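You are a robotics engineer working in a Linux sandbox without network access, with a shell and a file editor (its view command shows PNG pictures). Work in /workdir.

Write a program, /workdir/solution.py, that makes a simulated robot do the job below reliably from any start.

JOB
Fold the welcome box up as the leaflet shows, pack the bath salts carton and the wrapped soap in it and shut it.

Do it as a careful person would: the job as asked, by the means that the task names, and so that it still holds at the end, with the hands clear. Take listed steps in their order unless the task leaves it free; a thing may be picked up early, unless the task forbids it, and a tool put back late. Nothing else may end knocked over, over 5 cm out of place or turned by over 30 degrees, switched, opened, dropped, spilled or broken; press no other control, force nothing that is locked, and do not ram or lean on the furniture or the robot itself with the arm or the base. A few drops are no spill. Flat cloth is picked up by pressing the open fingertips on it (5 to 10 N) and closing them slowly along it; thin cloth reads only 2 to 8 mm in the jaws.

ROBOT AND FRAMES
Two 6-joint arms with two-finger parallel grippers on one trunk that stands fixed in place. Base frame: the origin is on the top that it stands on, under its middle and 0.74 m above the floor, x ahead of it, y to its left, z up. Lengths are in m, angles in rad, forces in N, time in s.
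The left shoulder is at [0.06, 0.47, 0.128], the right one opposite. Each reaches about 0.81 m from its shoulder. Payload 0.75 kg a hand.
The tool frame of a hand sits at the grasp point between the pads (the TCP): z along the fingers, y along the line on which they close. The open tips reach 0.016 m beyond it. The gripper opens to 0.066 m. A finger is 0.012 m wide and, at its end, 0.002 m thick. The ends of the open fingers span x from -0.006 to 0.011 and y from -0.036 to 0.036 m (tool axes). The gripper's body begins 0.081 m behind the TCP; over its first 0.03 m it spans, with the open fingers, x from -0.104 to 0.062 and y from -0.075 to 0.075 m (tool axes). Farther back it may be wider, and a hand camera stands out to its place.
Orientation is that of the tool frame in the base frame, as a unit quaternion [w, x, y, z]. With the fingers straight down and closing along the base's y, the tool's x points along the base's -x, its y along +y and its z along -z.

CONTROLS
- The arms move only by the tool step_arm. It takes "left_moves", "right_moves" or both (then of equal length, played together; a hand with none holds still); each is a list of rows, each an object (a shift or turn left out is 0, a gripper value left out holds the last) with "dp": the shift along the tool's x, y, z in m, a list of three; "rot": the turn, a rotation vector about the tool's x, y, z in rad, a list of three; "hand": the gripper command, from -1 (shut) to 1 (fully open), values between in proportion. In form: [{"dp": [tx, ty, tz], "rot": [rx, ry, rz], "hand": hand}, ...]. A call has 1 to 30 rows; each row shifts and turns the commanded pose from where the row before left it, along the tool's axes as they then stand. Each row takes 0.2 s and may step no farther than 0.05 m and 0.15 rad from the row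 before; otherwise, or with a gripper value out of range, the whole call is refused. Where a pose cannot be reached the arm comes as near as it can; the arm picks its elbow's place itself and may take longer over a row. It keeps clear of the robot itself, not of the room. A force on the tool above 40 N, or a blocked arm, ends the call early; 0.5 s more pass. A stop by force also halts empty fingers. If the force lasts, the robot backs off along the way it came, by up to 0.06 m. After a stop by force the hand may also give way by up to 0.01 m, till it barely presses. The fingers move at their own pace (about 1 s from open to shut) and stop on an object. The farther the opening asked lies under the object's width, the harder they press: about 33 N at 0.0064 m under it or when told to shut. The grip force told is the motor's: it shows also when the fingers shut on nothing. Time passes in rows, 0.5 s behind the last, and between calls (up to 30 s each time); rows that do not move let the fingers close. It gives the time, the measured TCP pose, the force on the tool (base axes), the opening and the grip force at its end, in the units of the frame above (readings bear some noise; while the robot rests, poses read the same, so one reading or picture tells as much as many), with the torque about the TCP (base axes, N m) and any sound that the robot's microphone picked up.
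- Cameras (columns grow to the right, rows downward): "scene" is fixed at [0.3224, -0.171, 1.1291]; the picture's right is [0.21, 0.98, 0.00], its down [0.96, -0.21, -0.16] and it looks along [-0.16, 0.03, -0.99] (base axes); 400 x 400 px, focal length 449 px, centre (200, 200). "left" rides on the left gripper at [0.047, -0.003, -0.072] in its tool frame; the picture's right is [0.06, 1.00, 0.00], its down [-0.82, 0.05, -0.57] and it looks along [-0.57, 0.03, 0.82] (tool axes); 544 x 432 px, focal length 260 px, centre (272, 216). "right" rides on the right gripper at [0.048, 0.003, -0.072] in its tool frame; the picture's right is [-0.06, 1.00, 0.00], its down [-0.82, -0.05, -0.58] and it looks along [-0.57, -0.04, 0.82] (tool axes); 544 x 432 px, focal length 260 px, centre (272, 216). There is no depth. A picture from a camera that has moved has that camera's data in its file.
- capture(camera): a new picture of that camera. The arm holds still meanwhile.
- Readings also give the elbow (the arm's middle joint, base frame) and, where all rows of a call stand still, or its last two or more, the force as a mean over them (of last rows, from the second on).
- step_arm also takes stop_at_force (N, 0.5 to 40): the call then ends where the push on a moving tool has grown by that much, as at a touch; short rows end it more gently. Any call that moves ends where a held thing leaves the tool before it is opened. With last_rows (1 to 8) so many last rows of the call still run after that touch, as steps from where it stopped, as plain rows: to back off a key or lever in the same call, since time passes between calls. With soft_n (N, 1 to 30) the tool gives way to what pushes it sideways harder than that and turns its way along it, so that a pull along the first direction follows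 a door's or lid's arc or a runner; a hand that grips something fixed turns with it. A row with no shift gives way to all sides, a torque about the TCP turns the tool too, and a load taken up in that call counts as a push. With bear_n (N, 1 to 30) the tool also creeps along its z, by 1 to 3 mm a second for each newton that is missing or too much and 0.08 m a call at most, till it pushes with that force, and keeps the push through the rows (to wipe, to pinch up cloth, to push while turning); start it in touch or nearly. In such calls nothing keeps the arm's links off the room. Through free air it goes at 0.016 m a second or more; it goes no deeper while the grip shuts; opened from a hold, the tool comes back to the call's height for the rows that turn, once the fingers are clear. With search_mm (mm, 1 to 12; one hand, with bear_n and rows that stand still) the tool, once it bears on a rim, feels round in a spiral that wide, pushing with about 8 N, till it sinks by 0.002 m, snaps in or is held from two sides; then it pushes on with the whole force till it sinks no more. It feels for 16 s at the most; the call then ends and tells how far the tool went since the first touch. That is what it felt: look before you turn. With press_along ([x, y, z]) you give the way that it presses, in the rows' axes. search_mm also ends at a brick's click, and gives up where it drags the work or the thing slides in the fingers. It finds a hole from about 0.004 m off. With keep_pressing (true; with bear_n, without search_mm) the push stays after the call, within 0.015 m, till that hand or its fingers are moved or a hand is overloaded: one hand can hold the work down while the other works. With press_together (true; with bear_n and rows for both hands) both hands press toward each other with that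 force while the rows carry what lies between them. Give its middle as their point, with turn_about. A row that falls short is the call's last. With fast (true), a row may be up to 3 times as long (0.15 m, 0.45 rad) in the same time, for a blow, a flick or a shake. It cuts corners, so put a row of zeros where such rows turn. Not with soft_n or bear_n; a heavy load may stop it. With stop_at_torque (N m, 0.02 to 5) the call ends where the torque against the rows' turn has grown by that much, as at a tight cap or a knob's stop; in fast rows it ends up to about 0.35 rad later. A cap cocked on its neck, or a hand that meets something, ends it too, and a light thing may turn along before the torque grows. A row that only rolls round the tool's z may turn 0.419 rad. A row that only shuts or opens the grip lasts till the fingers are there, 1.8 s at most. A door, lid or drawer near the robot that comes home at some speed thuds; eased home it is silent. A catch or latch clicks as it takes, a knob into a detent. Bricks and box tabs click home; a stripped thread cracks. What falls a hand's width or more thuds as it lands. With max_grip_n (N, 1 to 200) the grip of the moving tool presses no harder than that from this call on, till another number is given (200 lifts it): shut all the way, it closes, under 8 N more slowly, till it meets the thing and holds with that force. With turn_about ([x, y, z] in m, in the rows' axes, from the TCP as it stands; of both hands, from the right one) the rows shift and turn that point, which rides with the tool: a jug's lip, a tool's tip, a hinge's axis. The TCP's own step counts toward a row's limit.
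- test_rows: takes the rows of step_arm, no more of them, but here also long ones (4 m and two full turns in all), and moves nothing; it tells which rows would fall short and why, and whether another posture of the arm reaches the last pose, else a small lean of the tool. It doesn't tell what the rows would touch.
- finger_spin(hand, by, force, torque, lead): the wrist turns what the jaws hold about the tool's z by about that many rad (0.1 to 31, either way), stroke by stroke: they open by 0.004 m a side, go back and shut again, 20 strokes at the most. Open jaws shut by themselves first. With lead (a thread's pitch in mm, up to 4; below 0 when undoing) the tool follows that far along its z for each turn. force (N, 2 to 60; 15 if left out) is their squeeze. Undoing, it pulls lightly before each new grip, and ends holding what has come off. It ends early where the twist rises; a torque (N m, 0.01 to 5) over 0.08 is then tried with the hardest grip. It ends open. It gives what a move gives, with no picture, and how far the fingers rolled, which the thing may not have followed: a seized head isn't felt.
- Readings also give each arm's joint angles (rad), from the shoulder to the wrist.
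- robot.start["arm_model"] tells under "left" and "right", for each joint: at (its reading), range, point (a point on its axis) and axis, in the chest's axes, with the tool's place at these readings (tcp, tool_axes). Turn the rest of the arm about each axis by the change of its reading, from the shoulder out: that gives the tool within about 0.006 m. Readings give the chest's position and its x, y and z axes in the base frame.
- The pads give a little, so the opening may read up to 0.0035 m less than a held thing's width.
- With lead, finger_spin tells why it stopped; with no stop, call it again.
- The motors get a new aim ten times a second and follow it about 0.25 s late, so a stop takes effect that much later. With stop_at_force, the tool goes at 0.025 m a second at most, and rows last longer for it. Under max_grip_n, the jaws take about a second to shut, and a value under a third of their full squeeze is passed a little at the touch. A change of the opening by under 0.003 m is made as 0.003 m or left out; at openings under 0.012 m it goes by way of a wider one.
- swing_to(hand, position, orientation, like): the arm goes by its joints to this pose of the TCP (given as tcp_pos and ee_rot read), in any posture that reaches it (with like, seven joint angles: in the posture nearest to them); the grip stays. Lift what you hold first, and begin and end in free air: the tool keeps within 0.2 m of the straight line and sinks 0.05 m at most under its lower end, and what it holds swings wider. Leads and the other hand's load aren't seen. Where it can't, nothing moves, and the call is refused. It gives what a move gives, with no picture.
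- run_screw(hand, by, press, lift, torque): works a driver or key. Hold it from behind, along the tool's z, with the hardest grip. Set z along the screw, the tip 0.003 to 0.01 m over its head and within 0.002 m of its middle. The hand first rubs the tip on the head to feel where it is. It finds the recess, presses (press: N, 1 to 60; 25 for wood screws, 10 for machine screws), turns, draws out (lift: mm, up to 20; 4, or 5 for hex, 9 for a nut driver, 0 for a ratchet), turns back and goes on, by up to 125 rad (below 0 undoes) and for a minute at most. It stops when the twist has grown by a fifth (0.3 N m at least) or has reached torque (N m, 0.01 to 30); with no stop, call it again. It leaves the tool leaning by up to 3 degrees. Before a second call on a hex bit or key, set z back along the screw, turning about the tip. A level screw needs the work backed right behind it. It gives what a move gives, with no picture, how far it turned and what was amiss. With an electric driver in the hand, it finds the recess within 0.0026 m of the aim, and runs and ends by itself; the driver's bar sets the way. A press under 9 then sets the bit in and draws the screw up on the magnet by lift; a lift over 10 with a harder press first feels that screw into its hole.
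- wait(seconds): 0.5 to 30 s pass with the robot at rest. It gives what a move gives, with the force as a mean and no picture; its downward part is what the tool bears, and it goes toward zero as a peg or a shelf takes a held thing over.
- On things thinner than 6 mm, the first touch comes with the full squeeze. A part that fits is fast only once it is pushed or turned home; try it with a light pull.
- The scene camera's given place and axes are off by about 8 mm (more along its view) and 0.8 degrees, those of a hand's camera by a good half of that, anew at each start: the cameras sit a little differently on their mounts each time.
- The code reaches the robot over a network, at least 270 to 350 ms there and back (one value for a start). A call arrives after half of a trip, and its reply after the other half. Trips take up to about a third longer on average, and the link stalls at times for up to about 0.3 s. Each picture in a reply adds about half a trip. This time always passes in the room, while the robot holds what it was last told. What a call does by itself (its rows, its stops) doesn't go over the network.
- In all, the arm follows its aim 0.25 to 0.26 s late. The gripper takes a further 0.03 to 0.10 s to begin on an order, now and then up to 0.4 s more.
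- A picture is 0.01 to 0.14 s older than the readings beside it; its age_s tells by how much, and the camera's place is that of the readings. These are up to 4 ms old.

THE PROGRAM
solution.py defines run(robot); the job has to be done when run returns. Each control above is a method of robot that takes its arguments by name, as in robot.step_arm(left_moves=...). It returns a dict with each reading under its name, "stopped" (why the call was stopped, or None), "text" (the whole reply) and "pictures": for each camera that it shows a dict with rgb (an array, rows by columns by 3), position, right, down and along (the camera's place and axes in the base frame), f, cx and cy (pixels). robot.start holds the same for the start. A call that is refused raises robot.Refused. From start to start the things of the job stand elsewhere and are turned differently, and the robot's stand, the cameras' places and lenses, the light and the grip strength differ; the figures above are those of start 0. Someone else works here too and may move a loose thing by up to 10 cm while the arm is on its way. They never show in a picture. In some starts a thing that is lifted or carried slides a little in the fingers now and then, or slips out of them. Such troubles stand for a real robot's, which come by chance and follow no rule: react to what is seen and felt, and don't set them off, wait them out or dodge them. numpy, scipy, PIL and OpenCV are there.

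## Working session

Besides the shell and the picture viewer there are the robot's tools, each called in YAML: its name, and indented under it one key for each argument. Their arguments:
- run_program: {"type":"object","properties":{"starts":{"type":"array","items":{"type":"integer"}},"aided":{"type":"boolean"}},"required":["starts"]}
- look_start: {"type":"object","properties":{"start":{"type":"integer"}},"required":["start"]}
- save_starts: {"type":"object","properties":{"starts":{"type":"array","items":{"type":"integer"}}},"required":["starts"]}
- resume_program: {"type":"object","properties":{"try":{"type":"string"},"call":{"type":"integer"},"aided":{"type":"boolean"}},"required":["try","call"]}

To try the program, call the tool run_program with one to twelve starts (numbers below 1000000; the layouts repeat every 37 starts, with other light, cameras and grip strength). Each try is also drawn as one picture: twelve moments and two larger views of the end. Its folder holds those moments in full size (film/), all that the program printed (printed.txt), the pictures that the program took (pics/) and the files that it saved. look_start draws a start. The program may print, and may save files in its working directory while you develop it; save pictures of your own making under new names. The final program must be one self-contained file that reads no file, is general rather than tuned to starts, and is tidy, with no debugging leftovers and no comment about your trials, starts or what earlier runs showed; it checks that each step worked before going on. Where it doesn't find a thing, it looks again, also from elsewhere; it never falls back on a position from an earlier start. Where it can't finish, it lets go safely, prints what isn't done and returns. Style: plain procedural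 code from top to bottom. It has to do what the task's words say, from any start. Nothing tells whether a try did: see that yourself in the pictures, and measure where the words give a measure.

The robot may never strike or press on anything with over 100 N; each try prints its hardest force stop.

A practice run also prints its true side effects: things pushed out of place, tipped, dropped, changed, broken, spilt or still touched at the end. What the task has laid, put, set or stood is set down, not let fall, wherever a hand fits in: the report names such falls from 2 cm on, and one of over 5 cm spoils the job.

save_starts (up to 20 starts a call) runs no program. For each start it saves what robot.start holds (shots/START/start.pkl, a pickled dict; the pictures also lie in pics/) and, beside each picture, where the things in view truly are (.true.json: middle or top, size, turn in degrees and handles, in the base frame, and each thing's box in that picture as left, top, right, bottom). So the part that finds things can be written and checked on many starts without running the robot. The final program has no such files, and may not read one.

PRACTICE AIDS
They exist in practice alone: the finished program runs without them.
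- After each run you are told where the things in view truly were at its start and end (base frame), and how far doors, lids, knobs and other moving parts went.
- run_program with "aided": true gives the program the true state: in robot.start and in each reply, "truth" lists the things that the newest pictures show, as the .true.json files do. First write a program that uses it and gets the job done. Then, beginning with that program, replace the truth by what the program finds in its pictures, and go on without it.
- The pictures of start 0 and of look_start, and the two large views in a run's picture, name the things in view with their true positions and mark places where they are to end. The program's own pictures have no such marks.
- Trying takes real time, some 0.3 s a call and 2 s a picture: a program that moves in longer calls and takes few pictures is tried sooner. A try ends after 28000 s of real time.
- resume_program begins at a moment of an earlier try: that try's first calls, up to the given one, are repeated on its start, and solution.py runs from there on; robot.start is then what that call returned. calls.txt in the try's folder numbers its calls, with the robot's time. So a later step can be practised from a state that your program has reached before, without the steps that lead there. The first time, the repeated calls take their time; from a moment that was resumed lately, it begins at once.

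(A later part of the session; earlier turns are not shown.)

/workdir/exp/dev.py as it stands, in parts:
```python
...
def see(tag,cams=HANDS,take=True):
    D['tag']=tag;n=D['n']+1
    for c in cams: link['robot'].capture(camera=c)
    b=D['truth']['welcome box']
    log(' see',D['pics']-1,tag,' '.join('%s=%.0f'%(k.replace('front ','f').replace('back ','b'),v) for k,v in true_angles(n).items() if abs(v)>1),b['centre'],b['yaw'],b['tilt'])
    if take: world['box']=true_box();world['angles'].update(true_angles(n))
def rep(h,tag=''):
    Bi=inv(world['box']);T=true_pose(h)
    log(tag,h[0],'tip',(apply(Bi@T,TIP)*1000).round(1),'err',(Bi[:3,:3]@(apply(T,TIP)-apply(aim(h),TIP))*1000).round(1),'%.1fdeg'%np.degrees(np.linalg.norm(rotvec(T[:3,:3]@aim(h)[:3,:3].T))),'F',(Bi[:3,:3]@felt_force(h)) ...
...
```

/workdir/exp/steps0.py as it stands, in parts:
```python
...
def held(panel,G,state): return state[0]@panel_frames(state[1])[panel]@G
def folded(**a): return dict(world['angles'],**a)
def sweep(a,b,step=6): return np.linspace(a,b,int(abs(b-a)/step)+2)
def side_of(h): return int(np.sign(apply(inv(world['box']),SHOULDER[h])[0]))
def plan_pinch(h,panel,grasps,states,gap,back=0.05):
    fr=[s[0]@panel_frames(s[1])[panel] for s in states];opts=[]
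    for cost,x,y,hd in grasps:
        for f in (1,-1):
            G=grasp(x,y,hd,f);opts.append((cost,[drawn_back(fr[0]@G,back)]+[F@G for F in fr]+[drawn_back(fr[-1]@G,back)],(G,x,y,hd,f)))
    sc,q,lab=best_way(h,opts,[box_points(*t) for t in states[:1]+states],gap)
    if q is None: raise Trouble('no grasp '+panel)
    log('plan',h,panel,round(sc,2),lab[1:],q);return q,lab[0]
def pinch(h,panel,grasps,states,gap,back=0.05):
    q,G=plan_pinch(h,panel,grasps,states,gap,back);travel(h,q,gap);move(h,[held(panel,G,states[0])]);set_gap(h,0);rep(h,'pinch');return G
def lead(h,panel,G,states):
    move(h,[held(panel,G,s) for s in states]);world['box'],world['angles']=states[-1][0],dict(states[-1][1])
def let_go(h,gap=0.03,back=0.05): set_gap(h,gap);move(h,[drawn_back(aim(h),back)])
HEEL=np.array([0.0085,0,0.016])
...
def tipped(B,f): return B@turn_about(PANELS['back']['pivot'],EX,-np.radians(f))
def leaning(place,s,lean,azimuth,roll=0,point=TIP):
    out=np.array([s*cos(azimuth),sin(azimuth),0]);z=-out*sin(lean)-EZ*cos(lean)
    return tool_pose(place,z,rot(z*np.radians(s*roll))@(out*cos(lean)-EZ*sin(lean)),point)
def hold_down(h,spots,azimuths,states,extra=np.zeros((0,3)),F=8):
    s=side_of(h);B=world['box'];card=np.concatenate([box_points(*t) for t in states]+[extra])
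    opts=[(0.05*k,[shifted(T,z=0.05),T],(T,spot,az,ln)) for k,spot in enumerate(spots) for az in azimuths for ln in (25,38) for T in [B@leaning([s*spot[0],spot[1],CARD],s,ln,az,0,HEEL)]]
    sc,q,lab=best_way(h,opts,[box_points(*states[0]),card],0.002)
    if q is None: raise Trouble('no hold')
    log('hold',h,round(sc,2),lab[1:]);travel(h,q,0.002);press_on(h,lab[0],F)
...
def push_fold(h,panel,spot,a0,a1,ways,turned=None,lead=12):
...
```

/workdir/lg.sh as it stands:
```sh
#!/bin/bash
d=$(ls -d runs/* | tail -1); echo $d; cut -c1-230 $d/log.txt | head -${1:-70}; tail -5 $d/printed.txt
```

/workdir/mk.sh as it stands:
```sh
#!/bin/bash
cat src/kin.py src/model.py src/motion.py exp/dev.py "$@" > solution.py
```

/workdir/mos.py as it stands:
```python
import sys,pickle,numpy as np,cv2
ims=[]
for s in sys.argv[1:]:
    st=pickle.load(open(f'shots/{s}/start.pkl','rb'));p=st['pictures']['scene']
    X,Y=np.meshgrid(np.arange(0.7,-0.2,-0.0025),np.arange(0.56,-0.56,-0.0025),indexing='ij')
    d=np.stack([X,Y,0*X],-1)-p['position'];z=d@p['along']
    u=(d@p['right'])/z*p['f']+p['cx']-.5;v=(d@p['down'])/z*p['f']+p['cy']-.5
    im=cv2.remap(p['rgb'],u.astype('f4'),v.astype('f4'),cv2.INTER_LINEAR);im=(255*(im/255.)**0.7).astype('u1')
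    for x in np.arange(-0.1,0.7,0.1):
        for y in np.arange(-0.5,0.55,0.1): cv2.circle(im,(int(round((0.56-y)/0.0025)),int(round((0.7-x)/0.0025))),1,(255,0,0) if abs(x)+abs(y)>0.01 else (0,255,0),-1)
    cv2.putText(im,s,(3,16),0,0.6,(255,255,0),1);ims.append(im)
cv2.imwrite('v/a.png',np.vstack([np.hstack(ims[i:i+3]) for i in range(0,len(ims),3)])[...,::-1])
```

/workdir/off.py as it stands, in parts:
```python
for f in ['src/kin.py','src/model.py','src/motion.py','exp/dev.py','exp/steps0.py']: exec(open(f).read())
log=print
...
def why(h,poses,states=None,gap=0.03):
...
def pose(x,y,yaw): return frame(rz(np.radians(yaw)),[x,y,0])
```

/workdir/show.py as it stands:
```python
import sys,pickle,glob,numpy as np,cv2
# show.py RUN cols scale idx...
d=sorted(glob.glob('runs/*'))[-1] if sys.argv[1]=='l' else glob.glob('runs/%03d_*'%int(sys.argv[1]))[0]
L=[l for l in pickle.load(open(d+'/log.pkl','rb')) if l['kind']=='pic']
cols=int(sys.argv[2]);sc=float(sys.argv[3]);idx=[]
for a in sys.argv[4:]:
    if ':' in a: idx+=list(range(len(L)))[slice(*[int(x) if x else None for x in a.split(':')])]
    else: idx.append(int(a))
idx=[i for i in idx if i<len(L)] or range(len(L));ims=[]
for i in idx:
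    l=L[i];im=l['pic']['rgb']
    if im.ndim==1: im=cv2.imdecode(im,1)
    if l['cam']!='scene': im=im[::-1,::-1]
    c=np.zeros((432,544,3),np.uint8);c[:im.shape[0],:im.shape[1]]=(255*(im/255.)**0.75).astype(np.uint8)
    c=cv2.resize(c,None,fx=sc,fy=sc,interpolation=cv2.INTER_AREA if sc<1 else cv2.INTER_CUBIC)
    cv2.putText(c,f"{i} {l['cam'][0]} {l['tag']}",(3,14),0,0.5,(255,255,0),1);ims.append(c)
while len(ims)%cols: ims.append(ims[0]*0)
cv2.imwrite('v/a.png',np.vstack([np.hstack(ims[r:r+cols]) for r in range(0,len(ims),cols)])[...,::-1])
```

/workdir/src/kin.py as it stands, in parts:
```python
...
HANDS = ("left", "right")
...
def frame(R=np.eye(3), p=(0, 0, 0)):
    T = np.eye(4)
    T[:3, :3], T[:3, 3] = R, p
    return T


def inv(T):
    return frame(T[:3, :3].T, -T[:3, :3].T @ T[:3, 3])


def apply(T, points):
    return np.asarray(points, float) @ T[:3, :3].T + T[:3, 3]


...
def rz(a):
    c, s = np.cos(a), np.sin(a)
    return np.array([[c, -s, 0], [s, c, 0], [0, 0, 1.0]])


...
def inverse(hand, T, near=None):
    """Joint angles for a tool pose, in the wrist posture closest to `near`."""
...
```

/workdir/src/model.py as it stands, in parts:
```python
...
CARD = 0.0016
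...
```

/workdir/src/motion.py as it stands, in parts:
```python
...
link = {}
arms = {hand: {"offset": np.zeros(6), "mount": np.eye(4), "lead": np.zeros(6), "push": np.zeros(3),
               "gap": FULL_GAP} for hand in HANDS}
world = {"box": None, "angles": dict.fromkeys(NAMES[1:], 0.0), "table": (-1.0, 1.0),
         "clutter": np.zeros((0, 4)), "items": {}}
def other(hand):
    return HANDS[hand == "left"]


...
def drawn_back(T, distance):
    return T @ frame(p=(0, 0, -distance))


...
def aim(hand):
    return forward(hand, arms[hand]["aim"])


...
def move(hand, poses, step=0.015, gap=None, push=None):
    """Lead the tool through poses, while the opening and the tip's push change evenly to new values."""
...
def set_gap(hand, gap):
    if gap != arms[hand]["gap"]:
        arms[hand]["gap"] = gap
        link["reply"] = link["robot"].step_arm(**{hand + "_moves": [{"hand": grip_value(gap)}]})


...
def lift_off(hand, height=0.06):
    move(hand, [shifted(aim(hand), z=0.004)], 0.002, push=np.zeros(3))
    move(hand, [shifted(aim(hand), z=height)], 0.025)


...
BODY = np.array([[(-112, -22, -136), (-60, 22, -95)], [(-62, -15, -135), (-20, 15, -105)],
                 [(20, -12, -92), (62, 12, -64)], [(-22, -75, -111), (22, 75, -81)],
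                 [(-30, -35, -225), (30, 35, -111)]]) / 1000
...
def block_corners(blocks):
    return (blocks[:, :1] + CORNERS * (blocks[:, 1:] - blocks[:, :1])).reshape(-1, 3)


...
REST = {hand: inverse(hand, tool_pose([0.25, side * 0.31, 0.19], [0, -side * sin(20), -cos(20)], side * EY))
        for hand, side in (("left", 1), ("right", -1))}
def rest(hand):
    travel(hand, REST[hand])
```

View /workdir/start0/pics/000_scene.png

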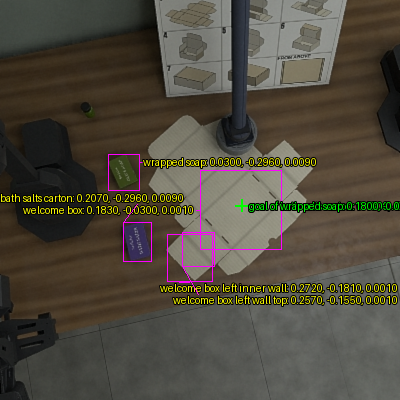

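```bash
cd /workdir && python3 mos.py 1 2 3 12 9 30; ls v; cat shots/1/pics/*scene*.true.json | head -c 3500
```

```text
a.png
all.png
s0.png
{"time_s": 0.0, "things": [{"name": "welcome box", "centre": [0.113, -0.15, 0.001], "size": [0.171, 0.112, 0.002], "yaw": -110.0, "tilt": 0, "foot_top_z": [0.0, 0.002], "box": [165, 189, 255, 265]}, {"name": "bath salts carton", "centre": [0.101, 0.134, 0.009], "size": [0.085, 0.05, 0.017], "yaw": 103.0, "tilt": 0, "foot_top_z": [0.0, 0.017], "box": [64, 205, 105, 232]}, {"name": "welcome box inside", "top": [0.117, -0.151, 0.002], "size": [0.132, 0.086], "yaw": -110.0}, {"name": "wrapped soap", "centre": [0.412, 0.095, 0.009], "size": [0.075, 0.048, 0.018], "yaw": -36.0, "tilt": 0, "foot_top_z": [0.0, 0.018], "box": [102, 75, 139, 111]}, {"name": "welcome box left lid wing", "centre": [0.306, -0.114, 0.001], "handles": [[0.324, -0.099, 0.001]], "moves": "turns", "axis": [0.94, -0.34, 0.0], "pivot": [0.296, -0.133, 0.001], "now": 0.0, "shut_open": [90.0, 0.0], "box": [191, 128, 220, 168]}, {"name": "welcome box left back ear", "centre": [0.228, -0.076, 0.001], "handles": [[0.23, -0.056, 0.001]], "moves": "turns", "axis": [0.94, -0.34, 0.0], "pivot": [0.221, -0.1, 0.001], "now": 0.0, "shut_open": [90.0, 0.0], "box": [169, 164, 198, 188]}, {"name": "welcome box left inner wall", "centre": [0.172, 0.016, 0.001], "handles": [[0.179, 0.035, 0.001]], "moves": "turns", "axis": [0.94, -0.34, 0.0], "pivot": [0.163, -0.011, 0.001], "now": 0.0, "shut_open": [90.0, 0.0], "box": [120, 170, 163, 220]}, {"name": "welcome box left wall top", "centre": [0.162, -0.013, 0.001], "moves": "turns", "axis": [0.94, -0.34, 0.0], "pivot": [0.161, -0.015, 0.001], "now": 0.0, "shut_open": [90.0, 0.0], "box": [142, 179, 164, 220]}, {"name": "welcome box left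 outer wall", "centre": [0.152, -0.042, 0.001], "moves": "turns", "axis": [0.94, -0.34, 0.0], "pivot": [0.142, -0.069, 0.001], "now": -0.0, "shut_open": [90.0, 0.0], "box": [143, 178, 187, 232]}, {"name": "leaflet", "centre": [0.524, -0.191, 0.133], "size": [0.42, 0.193, 0.265], "yaw": -85.0, "tilt": 0, "foot_top_z": [0.0, 0.265], "box": [149, 0, 357, 100]}, {"name": "guest shampoo miniature", "centre": [0.44, 0.25, 0.028], "size": [0.024, 0.024, 0.055], "yaw": 171.0, "tilt": 0, "foot_top_z": [0.0, 0.055]}, {"name": "welcome box lid", "centre": [0.271, -0.206, 0.001], "moves": "turns", "axis": [-0.34, -0.94, 0.0], "pivot": [0.219, -0.188, 0.001], "now": -0.0, "shut_open": [90.0, 0.0], "box": [201, 129, 281, 196]}, {"name": "welcome box tuck flap", "centre": [0.346, -0.233, 0.001], "handles": [[0.363, -0.239, 0.001]], "moves": "turns", "axis": [-0.34, -0.94, 0.0], "pivot": [0.323, -0.225, 0.001], "now": -0.0, "shut_open": [90.0, 0.0], "box": [223, 114, 285, 154]}, {"name": "welcome box back wall", "centre": [0.193, -0.178, 0.001], "moves": "turns", "axis": [-0.34, -0.94, 0.0], "pivot": [0.166, -0.169, 0.001], "now": -0.0, "shut_open": [90.0, 0.0], "box": [188, 168, 265, 220]}, {"name": "welcome box right lid wing", "centre": [0.239, -0.3, 0.001], "handles": [[0.244, -0.322, 0.001]], "moves": "turns", "axis": [-0.94, 0.34, 0.0], "pivot": [0.244, -0.279, 0.001], "now": 0.0, "shut_open": [90.0, 0.0], "box": [263, 157, 297, 197]}, {"name": "welcome box right back ear", "centre": [0.155, -0.279, 0.001], "handles": [[0.144, -0.296, 0.001]], "moves": "turns", "axis": [-0.94, 0.34, 0.0], "pivot": [0.165, -0.257, 0.001], "now": 0.0, "shut_open": [90.0, 0.0], "box": [255, 198, 282, 228]}]}
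```

```bash
cd /workdir && cat > t2.py <<'E'
exec(open('off.py').read())
ITEMS={}
B=world['box']=pose(0.3,0.099,76);world['angles']['front']=c0=56;world['table']=(-0.4,0.37)
h='left';g='right';s=1
St=[(tipped(B,f),folded(back=f,front=np.interp(f,[0,105],[c0,120])-f)) for f in sweep(0,105)]
q,G=plan_pinch(h,'front',[(abs(al)*0.003,s*0.045,-0.093,90+s*al) for al in range(-20,55,10)],St,0.03,0.035)
arms[h]['aim']=inverse(h,held('front',G,St[0]),q);arms[h]['gap']=0
for t in St[::3]: print(t[1]['back'],t[1]['front'],(inv(B)@held('front',G,t))[:3,2:].T.ravel())
s=side_of(g);print(s)
for spot in [(0.04,0.098),(0.06,0.13)]:
  for az in (20,45,70,90):
    for ln in (25,40):
      for roll in (0,90,-90):
        T=B@leaning([s*spot[0],spot[1],CARD],s,ln,az,roll,HEEL)
        print(spot,az,ln,roll,why(g,[T]*len(St),St,0.002))
E
python3 t2.py
```

```text
plan left front 0.94 (0.045, -0.093, 100, -1) [-0.626  0.959  0.662 -0.412  1.988  1.057]
0.0 56.0 [-0.174  0.551 -0.816  0.045 -0.086  0.045]
17.5 49.16666666666667 [-0.174  0.39  -0.904  0.045 -0.072  0.083]
35.0 42.33333333333334 [-0.174  0.216 -0.961  0.045 -0.047  0.117]
52.5 35.5 [-0.174  0.034 -0.984  0.045 -0.014  0.143]
70.0 28.66666666666667 [-0.174 -0.148 -0.974  0.045  0.026  0.159]
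87.5 21.833333333333343 [-0.174 -0.326 -0.929  0.045  0.069  0.163]
105.0 15.0 [-0.174 -0.492 -0.853  0.045  0.112  0.155]
-1
(0.04, 0.098) 20 25 0 j1 0.59 el0.96 s0.52 | j3 0.17 el0.96 s0.52  d405:-16@16 brk-10@18 rail-14@16 mot-27@18 arm8@18
(0.04, 0.098) 20 25 90 j1 0.60 el0.98 s0.51 | j3 0.19 el0.98 s0.51  cam-9@18 rail-10@18 mot-16@18 arm10@18
(0.04, 0.098) 20 25 -90 j1 0.62 el1.02 s0.48 | j3 0.17 el1.02 s0.48  d405:-17@13 brk-9@16 rail-12@18 mot-28@18 arm7@18
(0.04, 0.098) 20 40 0 j1 0.67 el1.21 s0.20 | j1 0.67 el1.21 s0.20  d405:-18@17 brk-9@18 rail-12@17 mot-12@18
(0.04, 0.098) 20 40 90 j1 0.66 el1.22 s0.20 | j5 0.28 el1.22 s0.20  cam-8@18 rail-5@18 mot-2@18
(0.04, 0.098) 20 40 -90 j5 0.29 el1.26 s0.17 | j1 0.68 el1.26 s0.17  d405:-19@14 brk-12@17 rail-13@18 mot-11@18
(0.04, 0.098) 45 25 0 j1 0.52 el0.82 s0.73 | j3 0.34 el0.82 s0.73  d405:-15@15 brk-8@18 rail-14@18 mot-11@18
(0.04, 0.098) 45 25 90 j1 0.51 el0.81 s0.74 | j5 0.33 el0.81 s0.74  cam0@18 rail-12@18 mot-2@18
(0.04, 0.098) 45 25 -90 j5 0.33 el0.90 s0.70 | j3 0.35 el0.90 s0.70  d405:-13@17 brk-7@18 rail-13@18 mot-11@18
(0.04, 0.098) 45 40 0 j1 0.56 el1.01 s0.59 | j1 0.56 el1.01 s0.59  post4@0 d405:-16@18 brk1@18 rail-3@18 mot14@18
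(0.04, 0.098) 45 40 90 j1 0.54 el1.00 s0.60 | j5 -0.07 el1.00 s0.60  post-4@0 rail0@18
(0.04, 0.098) 45 40 -90 j5 -0.08 el1.07 s0.57 | j1 0.58 el1.07 s0.57  post-3@0 d405:-17@18 brk11@18 rail-7@18
(0.04, 0.098) 70 25 0 j1 0.40 el0.59 s1.02 | j3 0.37 el0.59 s1.02  d405:-17@15 brk-10@18 rail2@18 mot1@18
(0.04, 0.098) 70 25 90 j1 0.36 el0.54 s1.04 | j5 -0.05 el0.54 s1.04  rail-14@18 mot9@18
(0.04, 0.098) 70 25 -90 j5 -0.07 el0.67 s0.98 | j3 0.37 el0.67 s0.98  d405:2@18 brk13@18 rail-13@18 mot4@18
(0.04, 0.098) 70 40 0 j1 0.39 el0.67 s1.01 | j1 0.39 el0.67 s1.01  post7@0 d405:-19@18 brk13@18
(0.04, 0.098) 70 40 90 j1 0.35 el0.62 s1.03 | j5 0.08 el0.62 s1.03  post12@0 rail4@18
(0.04, 0.098) 70 40 -90 j5 0.12 el0.74 s0.98 | j1 0.41 el0.74 s0.98  post0@0 rail0@18
(0.04, 0.098) 90 25 0 j1 0.25 el0.32 s1.29 | j1 0.25 el0.32 s1.29  d405:-18@15 brk-10@18 mot13@18
(0.04, 0.098) 90 25 90 j1 0.19 el0.20 s1.34 | j5 0.10 el0.20 s1.34  rail-14@18
(0.04, 0.098) 90 25 -90 j5 0.15 el0.40 s1.25 | j1 0.29 el0.40 s1.25  rail-14@18
(0.04, 0.098) 90 40 0 j1 0.16 el0.24 s1.38 | j1 0.16 el0.24 s1.38  d405:-18@18
(0.04, 0.098) 90 40 90 j1 0.08 el0.09 s1.44 | j1 0.08 el0.09 s1.44  rail8@18
(0.04, 0.098) 90 40 -90 j1 0.20 el0.33 s1.35 | j1 0.20 el0.33 s1.35  rail8@18
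(0.06, 0.13) 20 25 0 j1 0.64 el1.05 s0.50 | j3 0.22 el1.05 s0.50  d405:-16@18 brk0@18 rail-13@18 mot-2@18
(0.06, 0.13) 20 25 90 j1 0.64 el1.07 s0.49 | j3 0.24 el1.07 s0.49  cam8@18 rail6@18 mot9@18
(0.06, 0.13) 20 25 -90 j1 0.67 el1.11 s0.46 | j3 0.23 el1.11 s0.46  d405:-15@16 brk-12@18 rail-4@18 mot-5@18
(0.06, 0.13) 20 40 0 j1 0.71 el1.28 s0.23 | j1 0.71 el1.28 s0.23  d405:-5@18 rail-5@18
(0.06, 0.13) 20 40 90 j1 0.70 el1.29 s0.23 | j5 0.12 el1.29 s0.23  post0@0
(0.06, 0.13) 20 40 -90 j5 0.12 el1.33 s0.20 | j1 0.72 el1.33 s0.20  d405:-18@17 brk3@18 rail4@18 mot14@18
(0.06, 0.13) 45 25 0 j1 0.57 el0.92 s0.72 | j3 0.36 el0.92 s0.72  d405:-18@18 brk3@18 rail2@18 mot13@18
(0.06, 0.13) 45 25 90 j1 0.55 el0.90 s0.73 | j5 0.24 el0.90 s0.73  post5@0 rail4@18
(0.06, 0.13) 45 25 -90 j5 0.24 el0.98 s0.69 | j3 0.38 el0.98 s0.69  post5@0 d405:-3@18 brk12@18 rail-3@18 mot13@18
(0.06, 0.13) 45 40 0 j1 0.60 el1.08 s0.62 | j1 0.60 el1.08 s0.62  post-31@0 d405:-3@18
(0.06, 0.13) 45 40 90 j1 0.57 el1.06 s0.63 | j5 -0.02 el1.06 s0.63  post-32@0
(0.06, 0.13) 45 40 -90 j5 0.01 el1.14 s0.60 | j1 0.62 el1.14 s0.60  post-32@0 d405:1@18
(0.06, 0.13) 70 25 0 j1 0.45 el0.70 s1.00 | j3 0.37 el0.70 s1.00  d405:-18@17 brk6@18
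(0.06, 0.13) 70 25 90 j1 0.42 el0.65 s1.03 | j5 -0.06 el0.65 s1.03  post12@0 rail4@18
(0.06, 0.13) 70 25 -90 j5 -0.03 el0.77 s0.97 | j3 0.38 el0.77 s0.97  post1@0 rail0@18
(0.06, 0.13) 70 40 0 j1 0.43 el0.75 s1.02 | j1 0.43 el0.75 s1.02  post-14@0 d405:0@18
(0.06, 0.13) 70 40 90 j1 0.39 el0.69 s1.04 | j5 0.16 el0.69 s1.04  post-5@0
(0.06, 0.13) 70 40 -90 j5 0.20 el0.81 s1.00 | j1 0.45 el0.81 s1.00  post-18@0
(0.06, 0.13) 90 25 0 j1 0.33 el0.46 s1.25 | j1 0.33 el0.46 s1.25  d405:-19@17 brk10@18
(0.06, 0.13) 90 25 90 j1 0.27 el0.37 s1.29 | j5 0.19 el0.37 s1.29  rail6@18
(0.06, 0.13) 90 25 -90 j5 0.23 el0.53 s1.22 | j3 0.34 el0.53 s1.22  rail6@18
(0.06, 0.13) 90 40 0 j1 0.23 el0.37 s1.37 | j1 0.23 el0.37 s1.37  post14@0 d405:1@18
(0.06, 0.13) 90 40 90 j1 0.16 el0.26 s1.41 | j1 0.16 el0.26 s1.41  
(0.06, 0.13) 90 40 -90 j1 0.26 el0.44 s1.35 | j1 0.26 el0.44 s1.35  post-12@0
```

```bash
cd /workdir
cat > t2.py <<'E'
exec(open('off.py').read())
ITEMS={}
world['table']=(-0.4,0.37)
h='left';g='right';s=1
for F in [pose(0.345,0,90),pose(0.33,0.06,90),pose(0.3,0.1,76),pose(0.3,0.14,90)]:
  for h_ in HANDS: arms[h_]['aim']=REST[h_]
  B=world['box']=pose(0.304,0.063,97);s=1
  S0=[(B,folded(front=t)) for t in sweep(20,90,12)]
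  St=[(tipped(F,f),folded(back=f,front=np.interp(f,[0,100,141],[90,90,120])-f)) for f in sweep(0,141,10)]
  try: q,G=plan_pinch(h,'front',[(abs(al)*0.003,s*0.045,-0.093,90+s*al) for al in range(-20,70,10)],S0+St,0.03,0.035)
  except Trouble as e: print(e);continue
  s=side_of(g);world['box']=F
  S1=[t for t in St if t[1]['back']<104];print(S1[-1][1]['back'])
  arms[h]['aim']=inverse(h,held('front',G,S1[-1]),q);arms[h]['gap']=0
  for spot in [(0.06,0.102),(0.06,0.125)]:
   for az in (10,30):
    for ln in (40,):
      for roll in (60,90):
        T=F@leaning([s*spot[0],spot[1],CARD],s,ln,az,roll,HEEL)
        print(spot,az,ln,roll,why(g,[T]*len(S1),S1,0.002))
E
python3 t2.py
```

```text
plan left front 0.74 (0.045, -0.093, 120, -1) [-0.376  1.048  1.    -1.043  1.862  0.818]
103.4
(0.06, 0.102) 10 40 60 j5 0.17 el1.78 s0.01 | j2 0.87 el1.78 s0.01  cam-5@11 rail-13@11 mot-2@11
(0.06, 0.102) 10 40 90 j5 0.24 el1.79 s0.01 | j2 0.86 el1.79 s0.01  cam-10@11 rail7@11 mot8@11
(0.06, 0.102) 30 40 60 j2 0.87 el1.78 s-0.09 | j5 0.76 el1.78 s-0.09  rail-6@11
(0.06, 0.102) 30 40 90 j2 0.86 el1.79 s-0.08 | j5 0.35 el1.79 s-0.08  cam4@11 rail11@11
(0.06, 0.125) 10 40 60 j5 0.07 el1.82 s-0.03 | j2 0.83 el1.82 s-0.03  cam14@11 rail0@11
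(0.06, 0.125) 10 40 90 j5 0.36 el1.83 s-0.03 | j2 0.82 el1.83 s-0.03  cam5@11
(0.06, 0.125) 30 40 60 j2 0.84 el1.81 s-0.04 | j5 0.79 el1.81 s-0.04  rail9@11
(0.06, 0.125) 30 40 90 j2 0.83 el1.82 s-0.04 | j5 0.34 el1.82 s-0.04  
plan left front 0.74 (0.045, -0.093, 120, -1) [-0.376  1.048  1.    -1.043  1.862  0.818]
103.4
(0.06, 0.102) 10 40 60 j5 0.72 el1.59 s-0.05 | j1 0.87 el1.59 s-0.05  cam-5@11 rail-13@11 mot-2@11
(0.06, 0.102) 10 40 90 j5 0.11 el1.60 s-0.06 | j1 0.87 el1.60 s-0.06  cam-10@11 rail7@11 mot8@11
(0.06, 0.102) 30 40 60 j1 0.86 el1.57 s-0.01 | j5 0.20 el1.57 s-0.01  rail-6@11
(0.06, 0.102) 30 40 90 j1 0.86 el1.58 s-0.01 | j5 0.06 el1.58 s-0.01  cam4@11 rail11@11
(0.06, 0.125) 10 40 60 j5 0.75 el1.62 s-0.09 | j1 0.88 el1.62 s-0.09  cam14@11 rail0@11
(0.06, 0.125) 10 40 90 j5 0.10 el1.63 s-0.10 | j1 0.89 el1.63 s-0.10  cam5@11
(0.06, 0.125) 30 40 60 j1 0.87 el1.59 s0.02 | j5 0.32 el1.59 s0.02  rail9@11
(0.06, 0.125) 30 40 90 j1 0.87 el1.60 s0.02 | j5 -0.05 el1.60 s0.02  post7@0
plan left front -0.07 (0.045, -0.093, 120, -1) [-0.376  1.048  1.    -1.043  1.862  0.818]
103.4
(0.06, 0.102) 10 40 60 j1 0.73 el1.34 s0.05 | j5 0.01 el1.34 s0.05  cam-5@11 rail-13@11 mot-2@11
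(0.06, 0.102) 10 40 90 j1 0.73 el1.36 s0.04 | j5 0.48 el1.36 s0.04  post-3@0 cam-10@11 rail7@11 mot8@11
(0.06, 0.102) 30 40 60 j1 0.67 el1.23 s0.35 | j5 0.30 el1.23 s0.35  post4@0 rail-6@11
(0.06, 0.102) 30 40 90 j1 0.67 el1.24 s0.34 | j5 0.02 el1.24 s0.34  post14@0 cam4@11 rail11@11
(0.06, 0.125) 10 40 60 j1 0.73 el1.33 s0.08 | j5 -0.09 el1.33 s0.08  post5@0 cam14@11 rail0@11
(0.06, 0.125) 10 40 90 j1 0.73 el1.34 s0.07 | j5 0.39 el1.34 s0.07  post-16@0 cam5@11
(0.06, 0.125) 30 40 60 j1 0.66 el1.21 s0.38 | j5 0.33 el1.21 s0.38  post-17@0 rail9@11
(0.06, 0.125) 30 40 90 j1 0.66 el1.21 s0.38 | j5 -0.01 el1.21 s0.38  post-8@0
plan left front 0.37 (0.045, -0.093, 120, -1) [-0.376  1.048  1.    -1.043  1.862  0.818]
103.4
(0.06, 0.102) 10 40 60 j1 0.71 el1.29 s-0.01 | j3 0.17 el1.29 s-0.01  cam-5@11 rail-13@11 mot-2@11
(0.06, 0.102) 10 40 90 j1 0.71 el1.31 s-0.02 | j3 0.18 el1.31 s-0.02  post14@0 cam-10@11 rail7@11 mot8@11
(0.06, 0.102) 30 40 60 j1 0.68 el1.25 s0.14 | j5 -0.08 el1.25 s0.14  rail-6@11
(0.06, 0.102) 30 40 90 j1 0.68 el1.26 s0.13 | j5 0.38 el1.26 s0.13  cam4@11 rail11@11
(0.06, 0.125) 10 40 60 j1 0.72 el1.32 s-0.02 | j3 -0.00 el1.32 s-0.02  cam14@11 rail0@11
(0.06, 0.125) 10 40 90 j1 0.72 el1.33 s-0.04 | j3 -0.00 el1.33 s-0.04  post-6@0 cam5@11
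(0.06, 0.125) 30 40 60 j1 0.69 el1.26 s0.17 | j5 0.01 el1.26 s0.17  post7@0 rail9@11
(0.06, 0.125) 30 40 90 j1 0.69 el1.27 s0.16 | j5 0.29 el1.27 s0.16  post7@0
```

```bash
cd /workdir && python3 - <<'E'
s=open('exp/steps0.py').read()
s=s.replace("""(T,spot,az,ln)) for k,spot in enumerate(spots) for az in azimuths for ln in (25,38) for T in [B@leaning([s*spot[0],spot[1],CARD],s,ln,az,0,HEEL)]]""",
"""(T,spot,az,ln,ro)) for k,spot in enumerate(spots) for az in azimuths for ln in (20,30,40,52) for ro in (0,75) for T in [B@leaning([s*spot[0],spot[1],CARD],s,ln,az,ro,HEEL)]]""")
open('exp/steps0.py','w').write(s)
E
cat > exp/f5.py <<'E'
def main():
    h='left';s=1;g=other(h)
    B=world['box'];S0=[(B,folded(front=t)) for t in sweep(20,90)]
    F=frame(rz(np.radians(90)),[0.345,0.0,0])
    St=[(tipped(F,f),folded(back=f,front=np.interp(f,[0,100,140],[90,90,120])-f)) for f in np.arange(0,141,5)]
    G=pinch(h,'front',[(abs(al)*0.003,s*0.045,-0.093,90+s*al) for al in range(-20,70,10)],S0[::2]+St[::2],0.066)
    lead(h,'front',G,S0+St[:1]);see('at F',[h])
    hold_down(g,[(0.06,0.104),(0.06,0.125)],(15,30,45),St[:21:4],np.concatenate([apply(held('front',G,t),block_corners(BODY)) for t in St[:21:4]]))
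    lead(h,'front',G,St[:10]);rep(h);see('45',[h],False)
    lead(h,'front',G,St[10:21]);rep(h);see('100',['scene',h,g],False);move(g,[drawn_back(aim(g),0.1)],push=np.zeros(3));rest(g);see('free',[g],False)
    lead(h,'front',G,St[21:]);rep(h);see('140',['scene',h,g],False)
    lead(h,'front',G,[(b,dict(a,back=max(a['back'],79))) for b,a in St[::-1]]);rep(h);see('down',HANDS,False)
    Z=frame(rz(np.radians(90)),[0.26,0,0]);lead(h,'front',G,[(Z,folded())]+[(Z,folded(front=t)) for t in [*sweep(90,120),*sweep(120,60)]]);let_go(h);rest(h);see('station')
    hold_down(g,[(0.165,-0.02)],(0,-25),[(world['box'],folded())])
    push_fold(h,'front',(s*0.035,-0.102),world['angles']['front'],146,[((45,-70),(30,-30)),((45,-50),(30,-10))],lead=20)
    push_fold(h,'front ear+',(s*0.123,-0.078),0,150,[((30,a),(33,b)) for a in (-30,0) for b in (0,-15)],lead=25)
    push_fold(h,'back ear+',(s*0.123,0.076),0,152,[((45,a),(45,b)) for a in (15,0,-15) for b in (-20,-40,-55)],lead=25)
    rest(h);lift_off(g);rest(g);see('half')
    h,g,s=g,h,-s
    hold_down(g,[(0.125,0.0)],(0,-25),[(world['box'],folded())])
    push_fold(h,'front ear-',(s*0.123,-0.078),0,150,[((30,a),(33,b)) for a in (-30,0) for b in (0,-15)],lead=25)
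    push_fold(h,'back ear-',(s*0.123,0.076),0,152,[((45,a),(45,b)) for a in (15,0,-15) for b in (-20,-40,-55)],lead=25)
    rest(h);lift_off(g);rest(g);see('ears')
E
./mk.sh exp/steps0.py exp/f5.py
```

```text
(no output)
```

resume_program:
  try: "031_start12"
  call: 22
  aided: true

```text
start 12: the program ran to its end; ended at 222 s after 118 calls; force stops 0; side effects: none; picture: runs/032_start12/film.png
truly, at the start (base frame, m): welcome box middle [0.215, 0.034, 0.001], turned 98.0 degrees; bath salts carton middle [0.115, -0.314, 0.009], turned -32.0 degrees; welcome box inside top [0.212, 0.034, 0.002], turned 98.0 degrees; wrapped soap middle [0.015, -0.176, 0.009], turned -127.0 degrees; welcome box left inner wall middle [0.24, -0.14, 0.001], turned to 0.0 degrees (shut 90.0, open 0.0); welcome box left wall top middle [0.236, -0.11, 0.001], turned to 0.0 degrees (shut 90.0, open 0.0); welcome box left outer wall middle [0.231, -0.079, 0.001], turned to -0.0 degrees (shut 90.0, open 0.0); welcome box right inner wall middle [0.191, 0.208, 0.001], turned to 0.0 degrees (shut 90.0, open 0.0); welcome box left front ear middle [0.313, -0.061, 0.001], turned to -0.0 degrees (shut 90.0, open 0.0); welcome box right front ear middle [0.283, 0.153, 0.001], turned to -0.0 degrees (shut 90.0, open 0.0); welcome box left back ear middle [0.148, -0.084, 0.001], turned to 0.0 degrees (shut 90.0, open 0.0); welcome box right wall top middle [0.195, 0.178, 0.001], turned to 0.0 degrees (shut 90.0, open 0.0)
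truly, at the end (base frame, m): welcome box middle [0.273, -0.002, 0.001], turned 91.0 degrees; bath salts carton middle [0.115, -0.314, 0.009], turned -32.0 degrees; welcome box inside top [0.269, -0.002, 0.002], turned 91.0 degrees; wrapped soap middle [0.015, -0.176, 0.009], turned -127.0 degrees; welcome box left inner wall middle [0.275, -0.178, 0.001], turned to 0.0 degrees (shut 90.0, open 0.0); welcome box right inner wall middle [0.271, 0.173, 0.001], turned to -0.0 degrees (shut 90.0, open 0.0); welcome box left lid wing middle [0.169, -0.102, 0.103], turned to 0.6 degrees (shut 90.0, open 0.0); welcome box right lid wing middle [0.166, 0.095, 0.103], turned to 0.7 degrees (shut 90.0, open 0.0); welcome box left wall top middle [0.275, -0.147, 0.001], turned to -0.0 degrees (shut 90.0, open 0.0); welcome box right wall top middle [0.271, 0.143, 0.001], turned to 0.6 degrees (shut 90.0, open 0.0); welcome box left back ear middle [0.227, -0.088, 0.036], turned to 85.2 degrees (shut 90.0, open 0.0); welcome box right back ear middle [0.225, 0.083, 0.036], turned to 83.5 degrees (shut 90.0, open 0.0); welcome box left outer wall middle [0.275, -0.117, 0.001], turned to 0.0 degrees (shut 90.0, open 0.0); welcome box right outer wall middle [0.272, 0.112, 0.001], turned to -0.0 degrees (shut 90.0, open 0.0); welcome box right front ear middle [0.318, 0.086, 0.036], turned to 80.2 degrees (shut 90.0, open 0.0); welcome box left front ear middle [0.32, -0.089, 0.036], turned to 81.6 degrees (shut 90.0, open 0.0)
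truly, parts that move: welcome box left inner wall turns from 90 (shut) to 0 (open) degrees: 0 at the start, -0.1 to 0.6 on the way, 0 at the end; welcome box left wall top turns from 90 (shut) to 0 (open) degrees: 0 at the start, -0.6 to 0 on the way, -0 at the end; welcome box left outer wall turns from 90 (shut) to 0 (open) degrees: -0 at the start, -1.1 to 0.7 on the way, 0 at the end; welcome box right inner wall turns from 90 (shut) to 0 (open) degrees: 0 at the start, 0 to 0 on the way, -0 at the end; welcome box left front ear turns from 90 (shut) to 0 (open) degrees: -0 at the start, -0 to 150.7 on the way, 81.6 at the end; welcome box right front ear turns from 90 (shut) to 0 (open) degrees: -0 at the start, -0.1 to 149.1 on the way, 80.2 at the end; welcome box left back ear turns from 90 (shut) to 0 (open) degrees: 0 at the start, 0 to 156.5 on the way, 85.2 at the end; welcome box right wall top turns from 90 (shut) to 0 (open) degrees: 0 at the start, 0 to 0.6 on the way, 0.6 at the end
```

```bash
cd /workdir && ./lg.sh
```

```text
runs/032_start12
5  see 2 start  [0.304, 0.063, 0.001] 97.0 0
5 plan left front 0.63 (0.045, -0.093, 120, -1) [-0.353  1.07   0.939 -1.041  1.899  0.792]
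12 pinch l tip [ 44.1 -90.   14.1] err [-0.9  0.8  0.7] 0.2deg F [-2. -3.  0.] gap 1.6 30.2
15  see 3 at F front=89 [0.348, 0.001, 0.001] 91.0 0
15 hold right 0.93 ((0.06, 0.125), 45, 30, 75)
26  l tip [ 49.6 -89.6  22.6] err [ 4.6 -7.4 -4.4] 1.0deg F [-3. -3. -3.] gap 1.6 30.1
27  see 4 45 front=60 back=14 lid=19 [0.334, 0.004, 0.049] 92.0 32
28  l tip [ 47.5 -97.  -12.5] err [ 2.5 -4.6 -6.9] 1.4deg F [-2. -4. -3.] gap 1.6 29.9
31  see 7 100 front=-2 back=95 [0.285, 0.003, 0.057] 92.0 95
36  see 8 free front=-3 back=95 lid=3 [0.28, 0.001, 0.057] 91.0 95
37  l tip [ 43.1 -95.1 -11.5] err [-1.9 -4.4  0.3] 0.7deg F [-0. -3. -3.] gap 1.6 30.0
40  see 11 140 front=-22 back=140 lid=3 outer+=-1 outer-=-1 [0.251, -0.001, 0.038] 91.0 144
41  l tip [ 44.3 -56.2  41.3] err [-0.7 -0.2  3.5] 0.5deg F [1. 0. 6.] gap 1.6 30.1
43  see 13 down front=90 back=63 lid=5 [0.347, 0.0, 0.002] 91.0 2
49  see 15 station lid=5 [0.265, 0.001, 0.001] 91.0 0
49 hold right 0.99 ((0.165, -0.02), 0, 20, 0)
58 push left front 0.94 ((45, -50), (30, -10))
63  see 17 max front=136 back=62 lid=5 [0.265, 0.002, 0.001] 91.0 0
66  see 19 set front=73 back=62 [0.265, 0.002, 0.001] 91.0 0
66 push left front ear+ 0.99 ((30, -30), (33, 0))
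70  see 21 max front=64 back=62 fear+=149 [0.265, 0.002, 0.001] 91.0 0
73  see 23 set front=64 fear+=80 [0.265, 0.002, 0.001] 91.0 0
73 push left back ear+ 0.86 ((45, 0), (45, -40))
79  see 25 max back=62 lid=5 fear+=80 bear+=154 [0.273, -0.007, 0.001] 90.0 0
82  see 27 set fear+=80 bear+=84 [0.273, -0.007, 0.001] 90.0 0
88  see 29 half lid=5 fear+=80 bear+=84 [0.27, -0.004, 0.001] 90.0 0
88 hold left 0.99 ((0.125, 0.0), 0, 20, 0)
98 push right front ear- 0.98 ((30, -30), (33, 0))
102  see 31 max front=64 back=60 fear+=80 bear+=84 fear-=151 [0.27, -0.005, 0.001] 90.0 0
105  see 33 set front=64 back=60 fear+=80 bear+=84 fear-=82 [0.27, -0.005, 0.001] 90.0 0
105 push right back ear- 0.86 ((45, 0), (45, -40))
109  see 35 max back=65 lid=5 fear+=80 bear+=84 fear-=82 bear-=156 [0.274, -0.003, 0.001] 91.0 0
112  see 37 set fear+=80 bear+=84 fear-=82 bear-=85 [0.274, -0.003, 0.001] 91.0 0
118  see 39 ears fear+=80 bear+=84 fear-=82 bear-=85 [0.273, -0.002, 0.001] 91.0 0
```

```bash
cd /workdir && python3 show.py l 3 0.7 4 8 11 13 21 25 35 38 39
```

```text
(no output)
```

View /workdir/v/a.png

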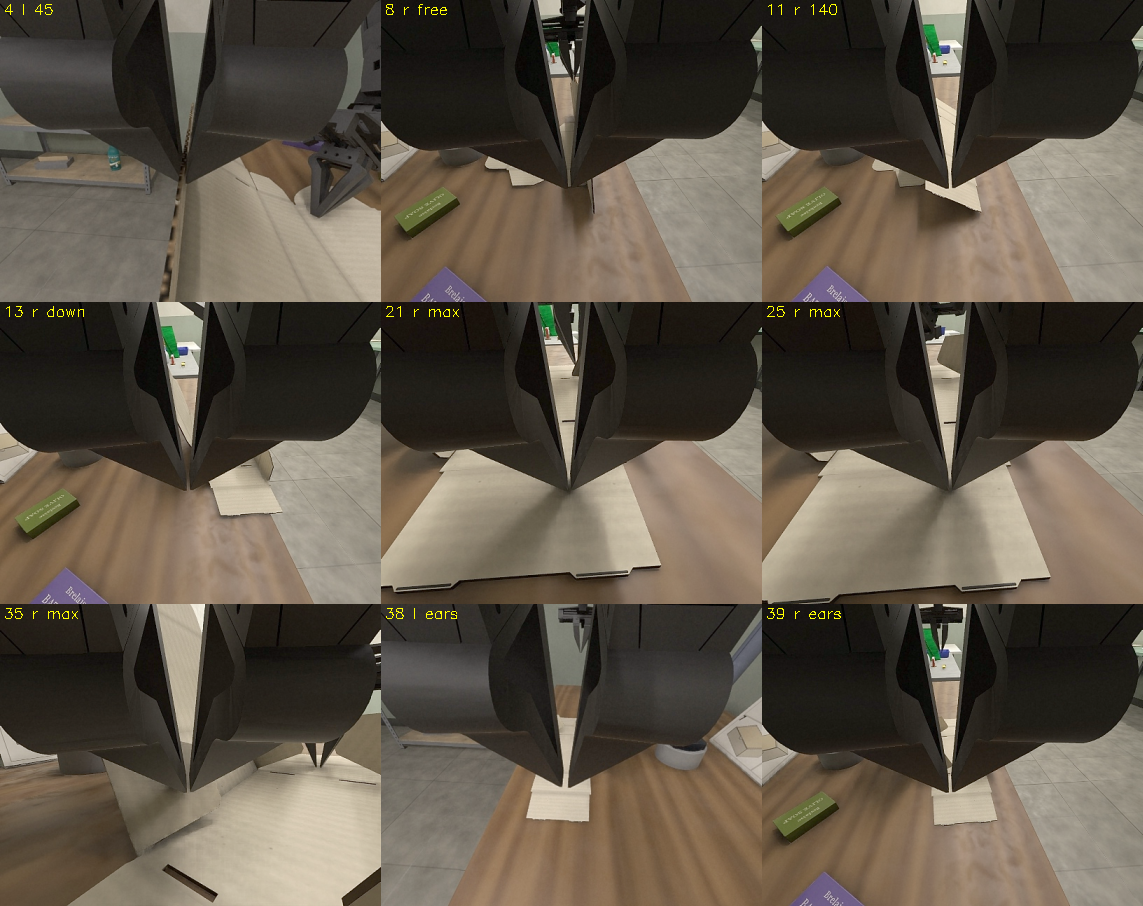

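View /workdir/runs/032_start12/film.png

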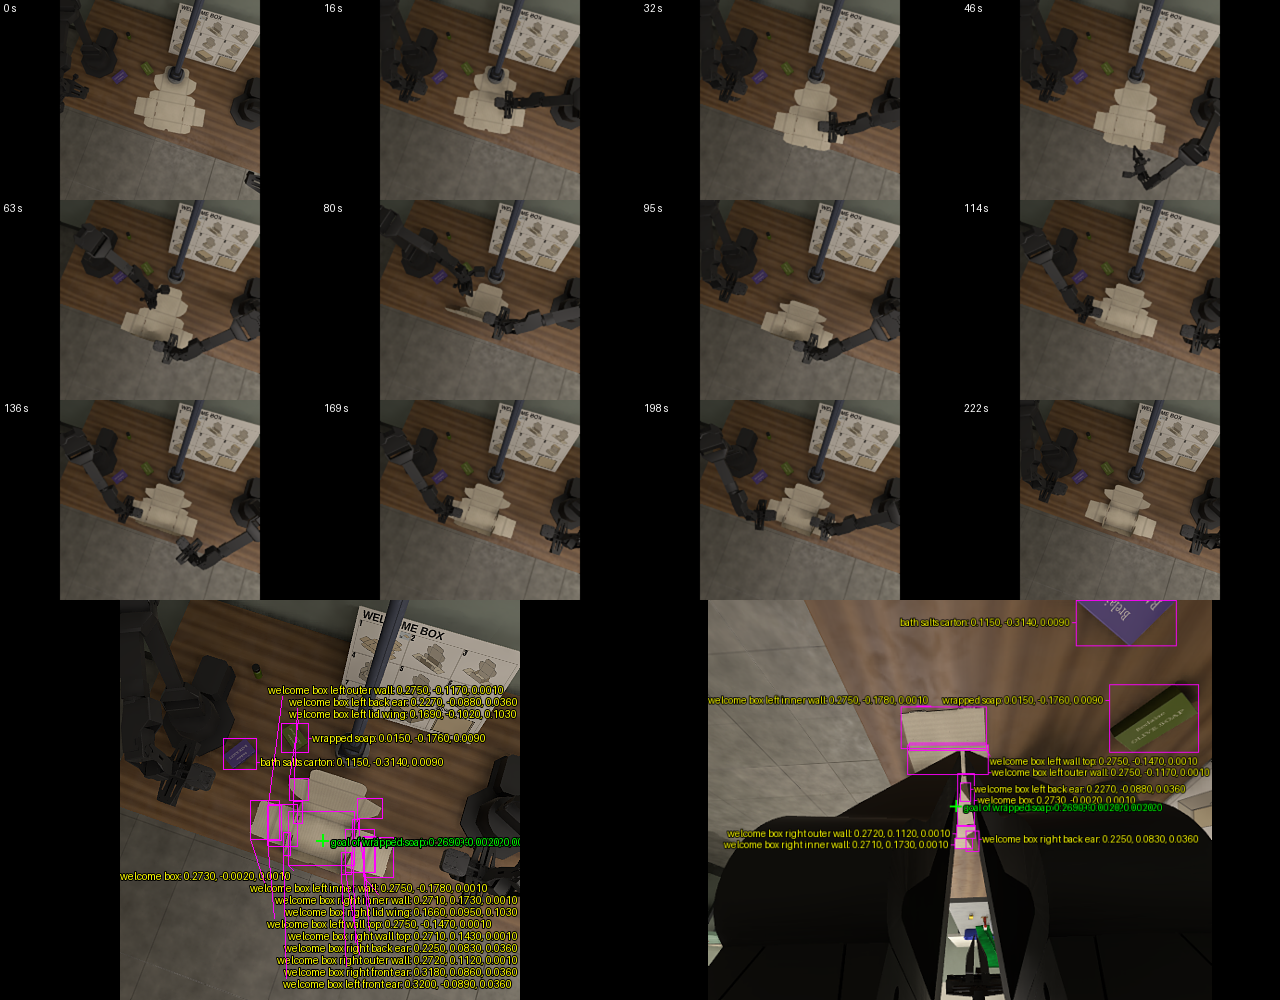

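```bash
cd /workdir
cat > exp/f6.py <<'E'
def main():
    h='left';s=1;g=other(h)
    B=world['box'];c0=world['angles']['front'];St=[(B,folded(front=t)) for t in sweep(c0,125)]
    G=pinch(h,'front',[(abs(al)*0.003,s*0.045,-0.093,90+s*al) for al in range(-20,70,10)],St,0.03)
    for wait,reps in ((0,1),(4,1),(0,5)):
        for k in range(reps):
            lead(h,'front',G,St[3:]);see('max',[h],False)
            for k in range(wait): link['robot'].wait(seconds=30)
            lead(h,'front',G,St[:2:-1])
        set_gap(h,0.04);see('set',[h],False);set_gap(h,0)
E
./mk.sh exp/steps0.py exp/f6.py
```

```text
(no output)
```

resume_program:
  try: "032_start12"
  call: 68
  aided: true

```text
start 12: the program ran to its end; ended at 301 s after 45 calls; force stops 0; side effects: hk gift front is still touched; picture: runs/033_start12/film.png
truly, at the start (base frame, m): welcome box middle [0.215, 0.034, 0.001], turned 98.0 degrees; bath salts carton middle [0.115, -0.314, 0.009], turned -32.0 degrees; welcome box inside top [0.212, 0.034, 0.002], turned 98.0 degrees; wrapped soap middle [0.015, -0.176, 0.009], turned -127.0 degrees; welcome box left inner wall middle [0.24, -0.14, 0.001], turned to 0.0 degrees (shut 90.0, open 0.0); welcome box left wall top middle [0.236, -0.11, 0.001], turned to 0.0 degrees (shut 90.0, open 0.0); welcome box left outer wall middle [0.231, -0.079, 0.001], turned to -0.0 degrees (shut 90.0, open 0.0); welcome box right inner wall middle [0.191, 0.208, 0.001], turned to 0.0 degrees (shut 90.0, open 0.0); welcome box left front ear middle [0.313, -0.061, 0.001], turned to -0.0 degrees (shut 90.0, open 0.0); welcome box right front ear middle [0.283, 0.153, 0.001], turned to -0.0 degrees (shut 90.0, open 0.0); welcome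 box left back ear middle [0.148, -0.084, 0.001], turned to 0.0 degrees (shut 90.0, open 0.0); welcome box right wall top middle [0.195, 0.178, 0.001], turned to 0.0 degrees (shut 90.0, open 0.0)
truly, at the end (base frame, m): welcome box middle [0.268, -0.01, 0.001], turned 92.0 degrees; bath salts carton middle [0.115, -0.314, 0.009], turned -32.0 degrees; welcome box inside top [0.264, -0.01, 0.002], turned 92.0 degrees; wrapped soap middle [0.015, -0.176, 0.009], turned -127.0 degrees; welcome box right front ear middle [0.328, 0.1, 0.027], turned to 0.4 degrees (shut 90.0, open 0.0); welcome box front wall middle [0.332, -0.008, 0.028], turned to 75.1 degrees (shut 90.0, open 0.0); welcome box right outer wall middle [0.265, 0.105, 0.001], turned to 0.6 degrees (shut 90.0, open 0.0); welcome box right wall top middle [0.264, 0.135, 0.002], turned to 0.6 degrees (shut 90.0, open 0.0); welcome box right inner wall middle [0.264, 0.166, 0.002], turned to 0.4 degrees (shut 90.0, open 0.0); welcome box right back ear middle [0.198, 0.096, 0.026], turned to 0.3 degrees (shut 90.0, open 0.0); welcome box back wall middle [0.201, -0.012, 0.027], turned to 65.2 degrees (shut 90.0, open 0.0); welcome box left front ear middle [0.334, -0.116, 0.027], turned to 0.3 degrees (shut 90.0, open 0.0); welcome box right lid wing middle [0.167, 0.086, 0.106], turned to 0.6 degrees (shut 90.0, open 0.0); welcome box lid middle [0.17, -0.013, 0.104], turned to 4.8 degrees (shut 90.0, open 0.0); welcome box left outer wall middle [0.272, -0.124, 0.001], turned to 0.1 degrees (shut 90.0, open 0.0); welcome box left back ear middle [0.204, -0.12, 0.025], turned to -0.0 degrees (shut 90.0, open 0.0)
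truly, parts that move: welcome box left inner wall turns from 90 (shut) to 0 (open) degrees: 0 at the start, -0.1 to 0 on the way, -0.1 at the end; welcome box left wall top turns from 90 (shut) to 0 (open) degrees: 0 at the start, -0.2 to 0 on the way, -0.1 at the end; welcome box left outer wall turns from 90 (shut) to 0 (open) degrees: -0 at the start, -1.1 to 0.7 on the way, 0.1 at the end; welcome box right inner wall turns from 90 (shut) to 0 (open) degrees: 0 at the start, 0 to 0.4 on the way, 0.4 at the end; welcome box left front ear turns from 90 (shut) to 0 (open) degrees: -0 at the start, -0 to 0.4 on the way, 0.3 at the end; welcome box right front ear turns from 90 (shut) to 0 (open) degrees: -0 at the start, -0.8 to 0.5 on the way, 0.4 at the end; welcome box left back ear turns from 90 (shut) to 0 (open) degrees: 0 at the start, 0 to 0.4 on the way, -0 at the end; welcome box right wall top turns from 90 (shut) to 0 (open) degrees: 0 at the start, 0 to 0.6 on the way, 0.6 at the end
```

```bash
cd /workdir && ./lg.sh; wc -l runs/032_start12/calls.txt; sed -n '1,3p;22,25p' runs/032_start12/calls.txt | cut -c1-150
```

```text
runs/033_start12
5  see 2 start front=58 back=62 lid=5 [0.265, 0.001, 0.001] 91.0 0
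5 plan left front 0.48 (0.045, -0.093, 140, -1) [-0.538  0.485  1.756  1.976 -1.126 -1.715]
11 pinch l tip [ 44.1 -76.1  33. ] err [-0.9 -0.6  0.8] 0.4deg F [3. 3. 3.] gap 1.4 29.4
13  see 3 max front=125 back=62 lid=5 [0.269, -0.001, 0.001] 91.0 0
16  see 4 set front=67 back=62 lid=5 [0.268, -0.002, 0.001] 92.0 0
19  see 5 max front=125 back=62 lid=5 [0.268, -0.003, 0.001] 91.0 0
26  see 6 set front=75 back=62 lid=5 [0.267, -0.002, 0.001] 91.0 0
29  see 7 max front=124 back=62 lid=5 [0.267, -0.003, 0.002] 91.0 0
32  see 8 max front=124 back=63 lid=5 [0.267, -0.003, 0.002] 91.0 1
35  see 9 max front=124 back=64 lid=5 [0.266, -0.005, 0.003] 90.0 1
38  see 10 max front=124 back=64 lid=5 outer+=1 [0.266, -0.006, 0.004] 90.0 2
41  see 11 max front=124 back=65 lid=5 outer+=1 [0.266, -0.007, 0.005] 90.0 2
44  see 12 set front=74 back=65 lid=5 [0.269, -0.01, 0.001] 92.0 0
140 runs/032_start12/calls.txt
1 0.9 s swing_to
2 2.0 s swing_to
3 2.3 s capture
22 29.7 s step_arm
23 30.8 s swing_to
24 31.9 s swing_to
25 32.3 s capture
```

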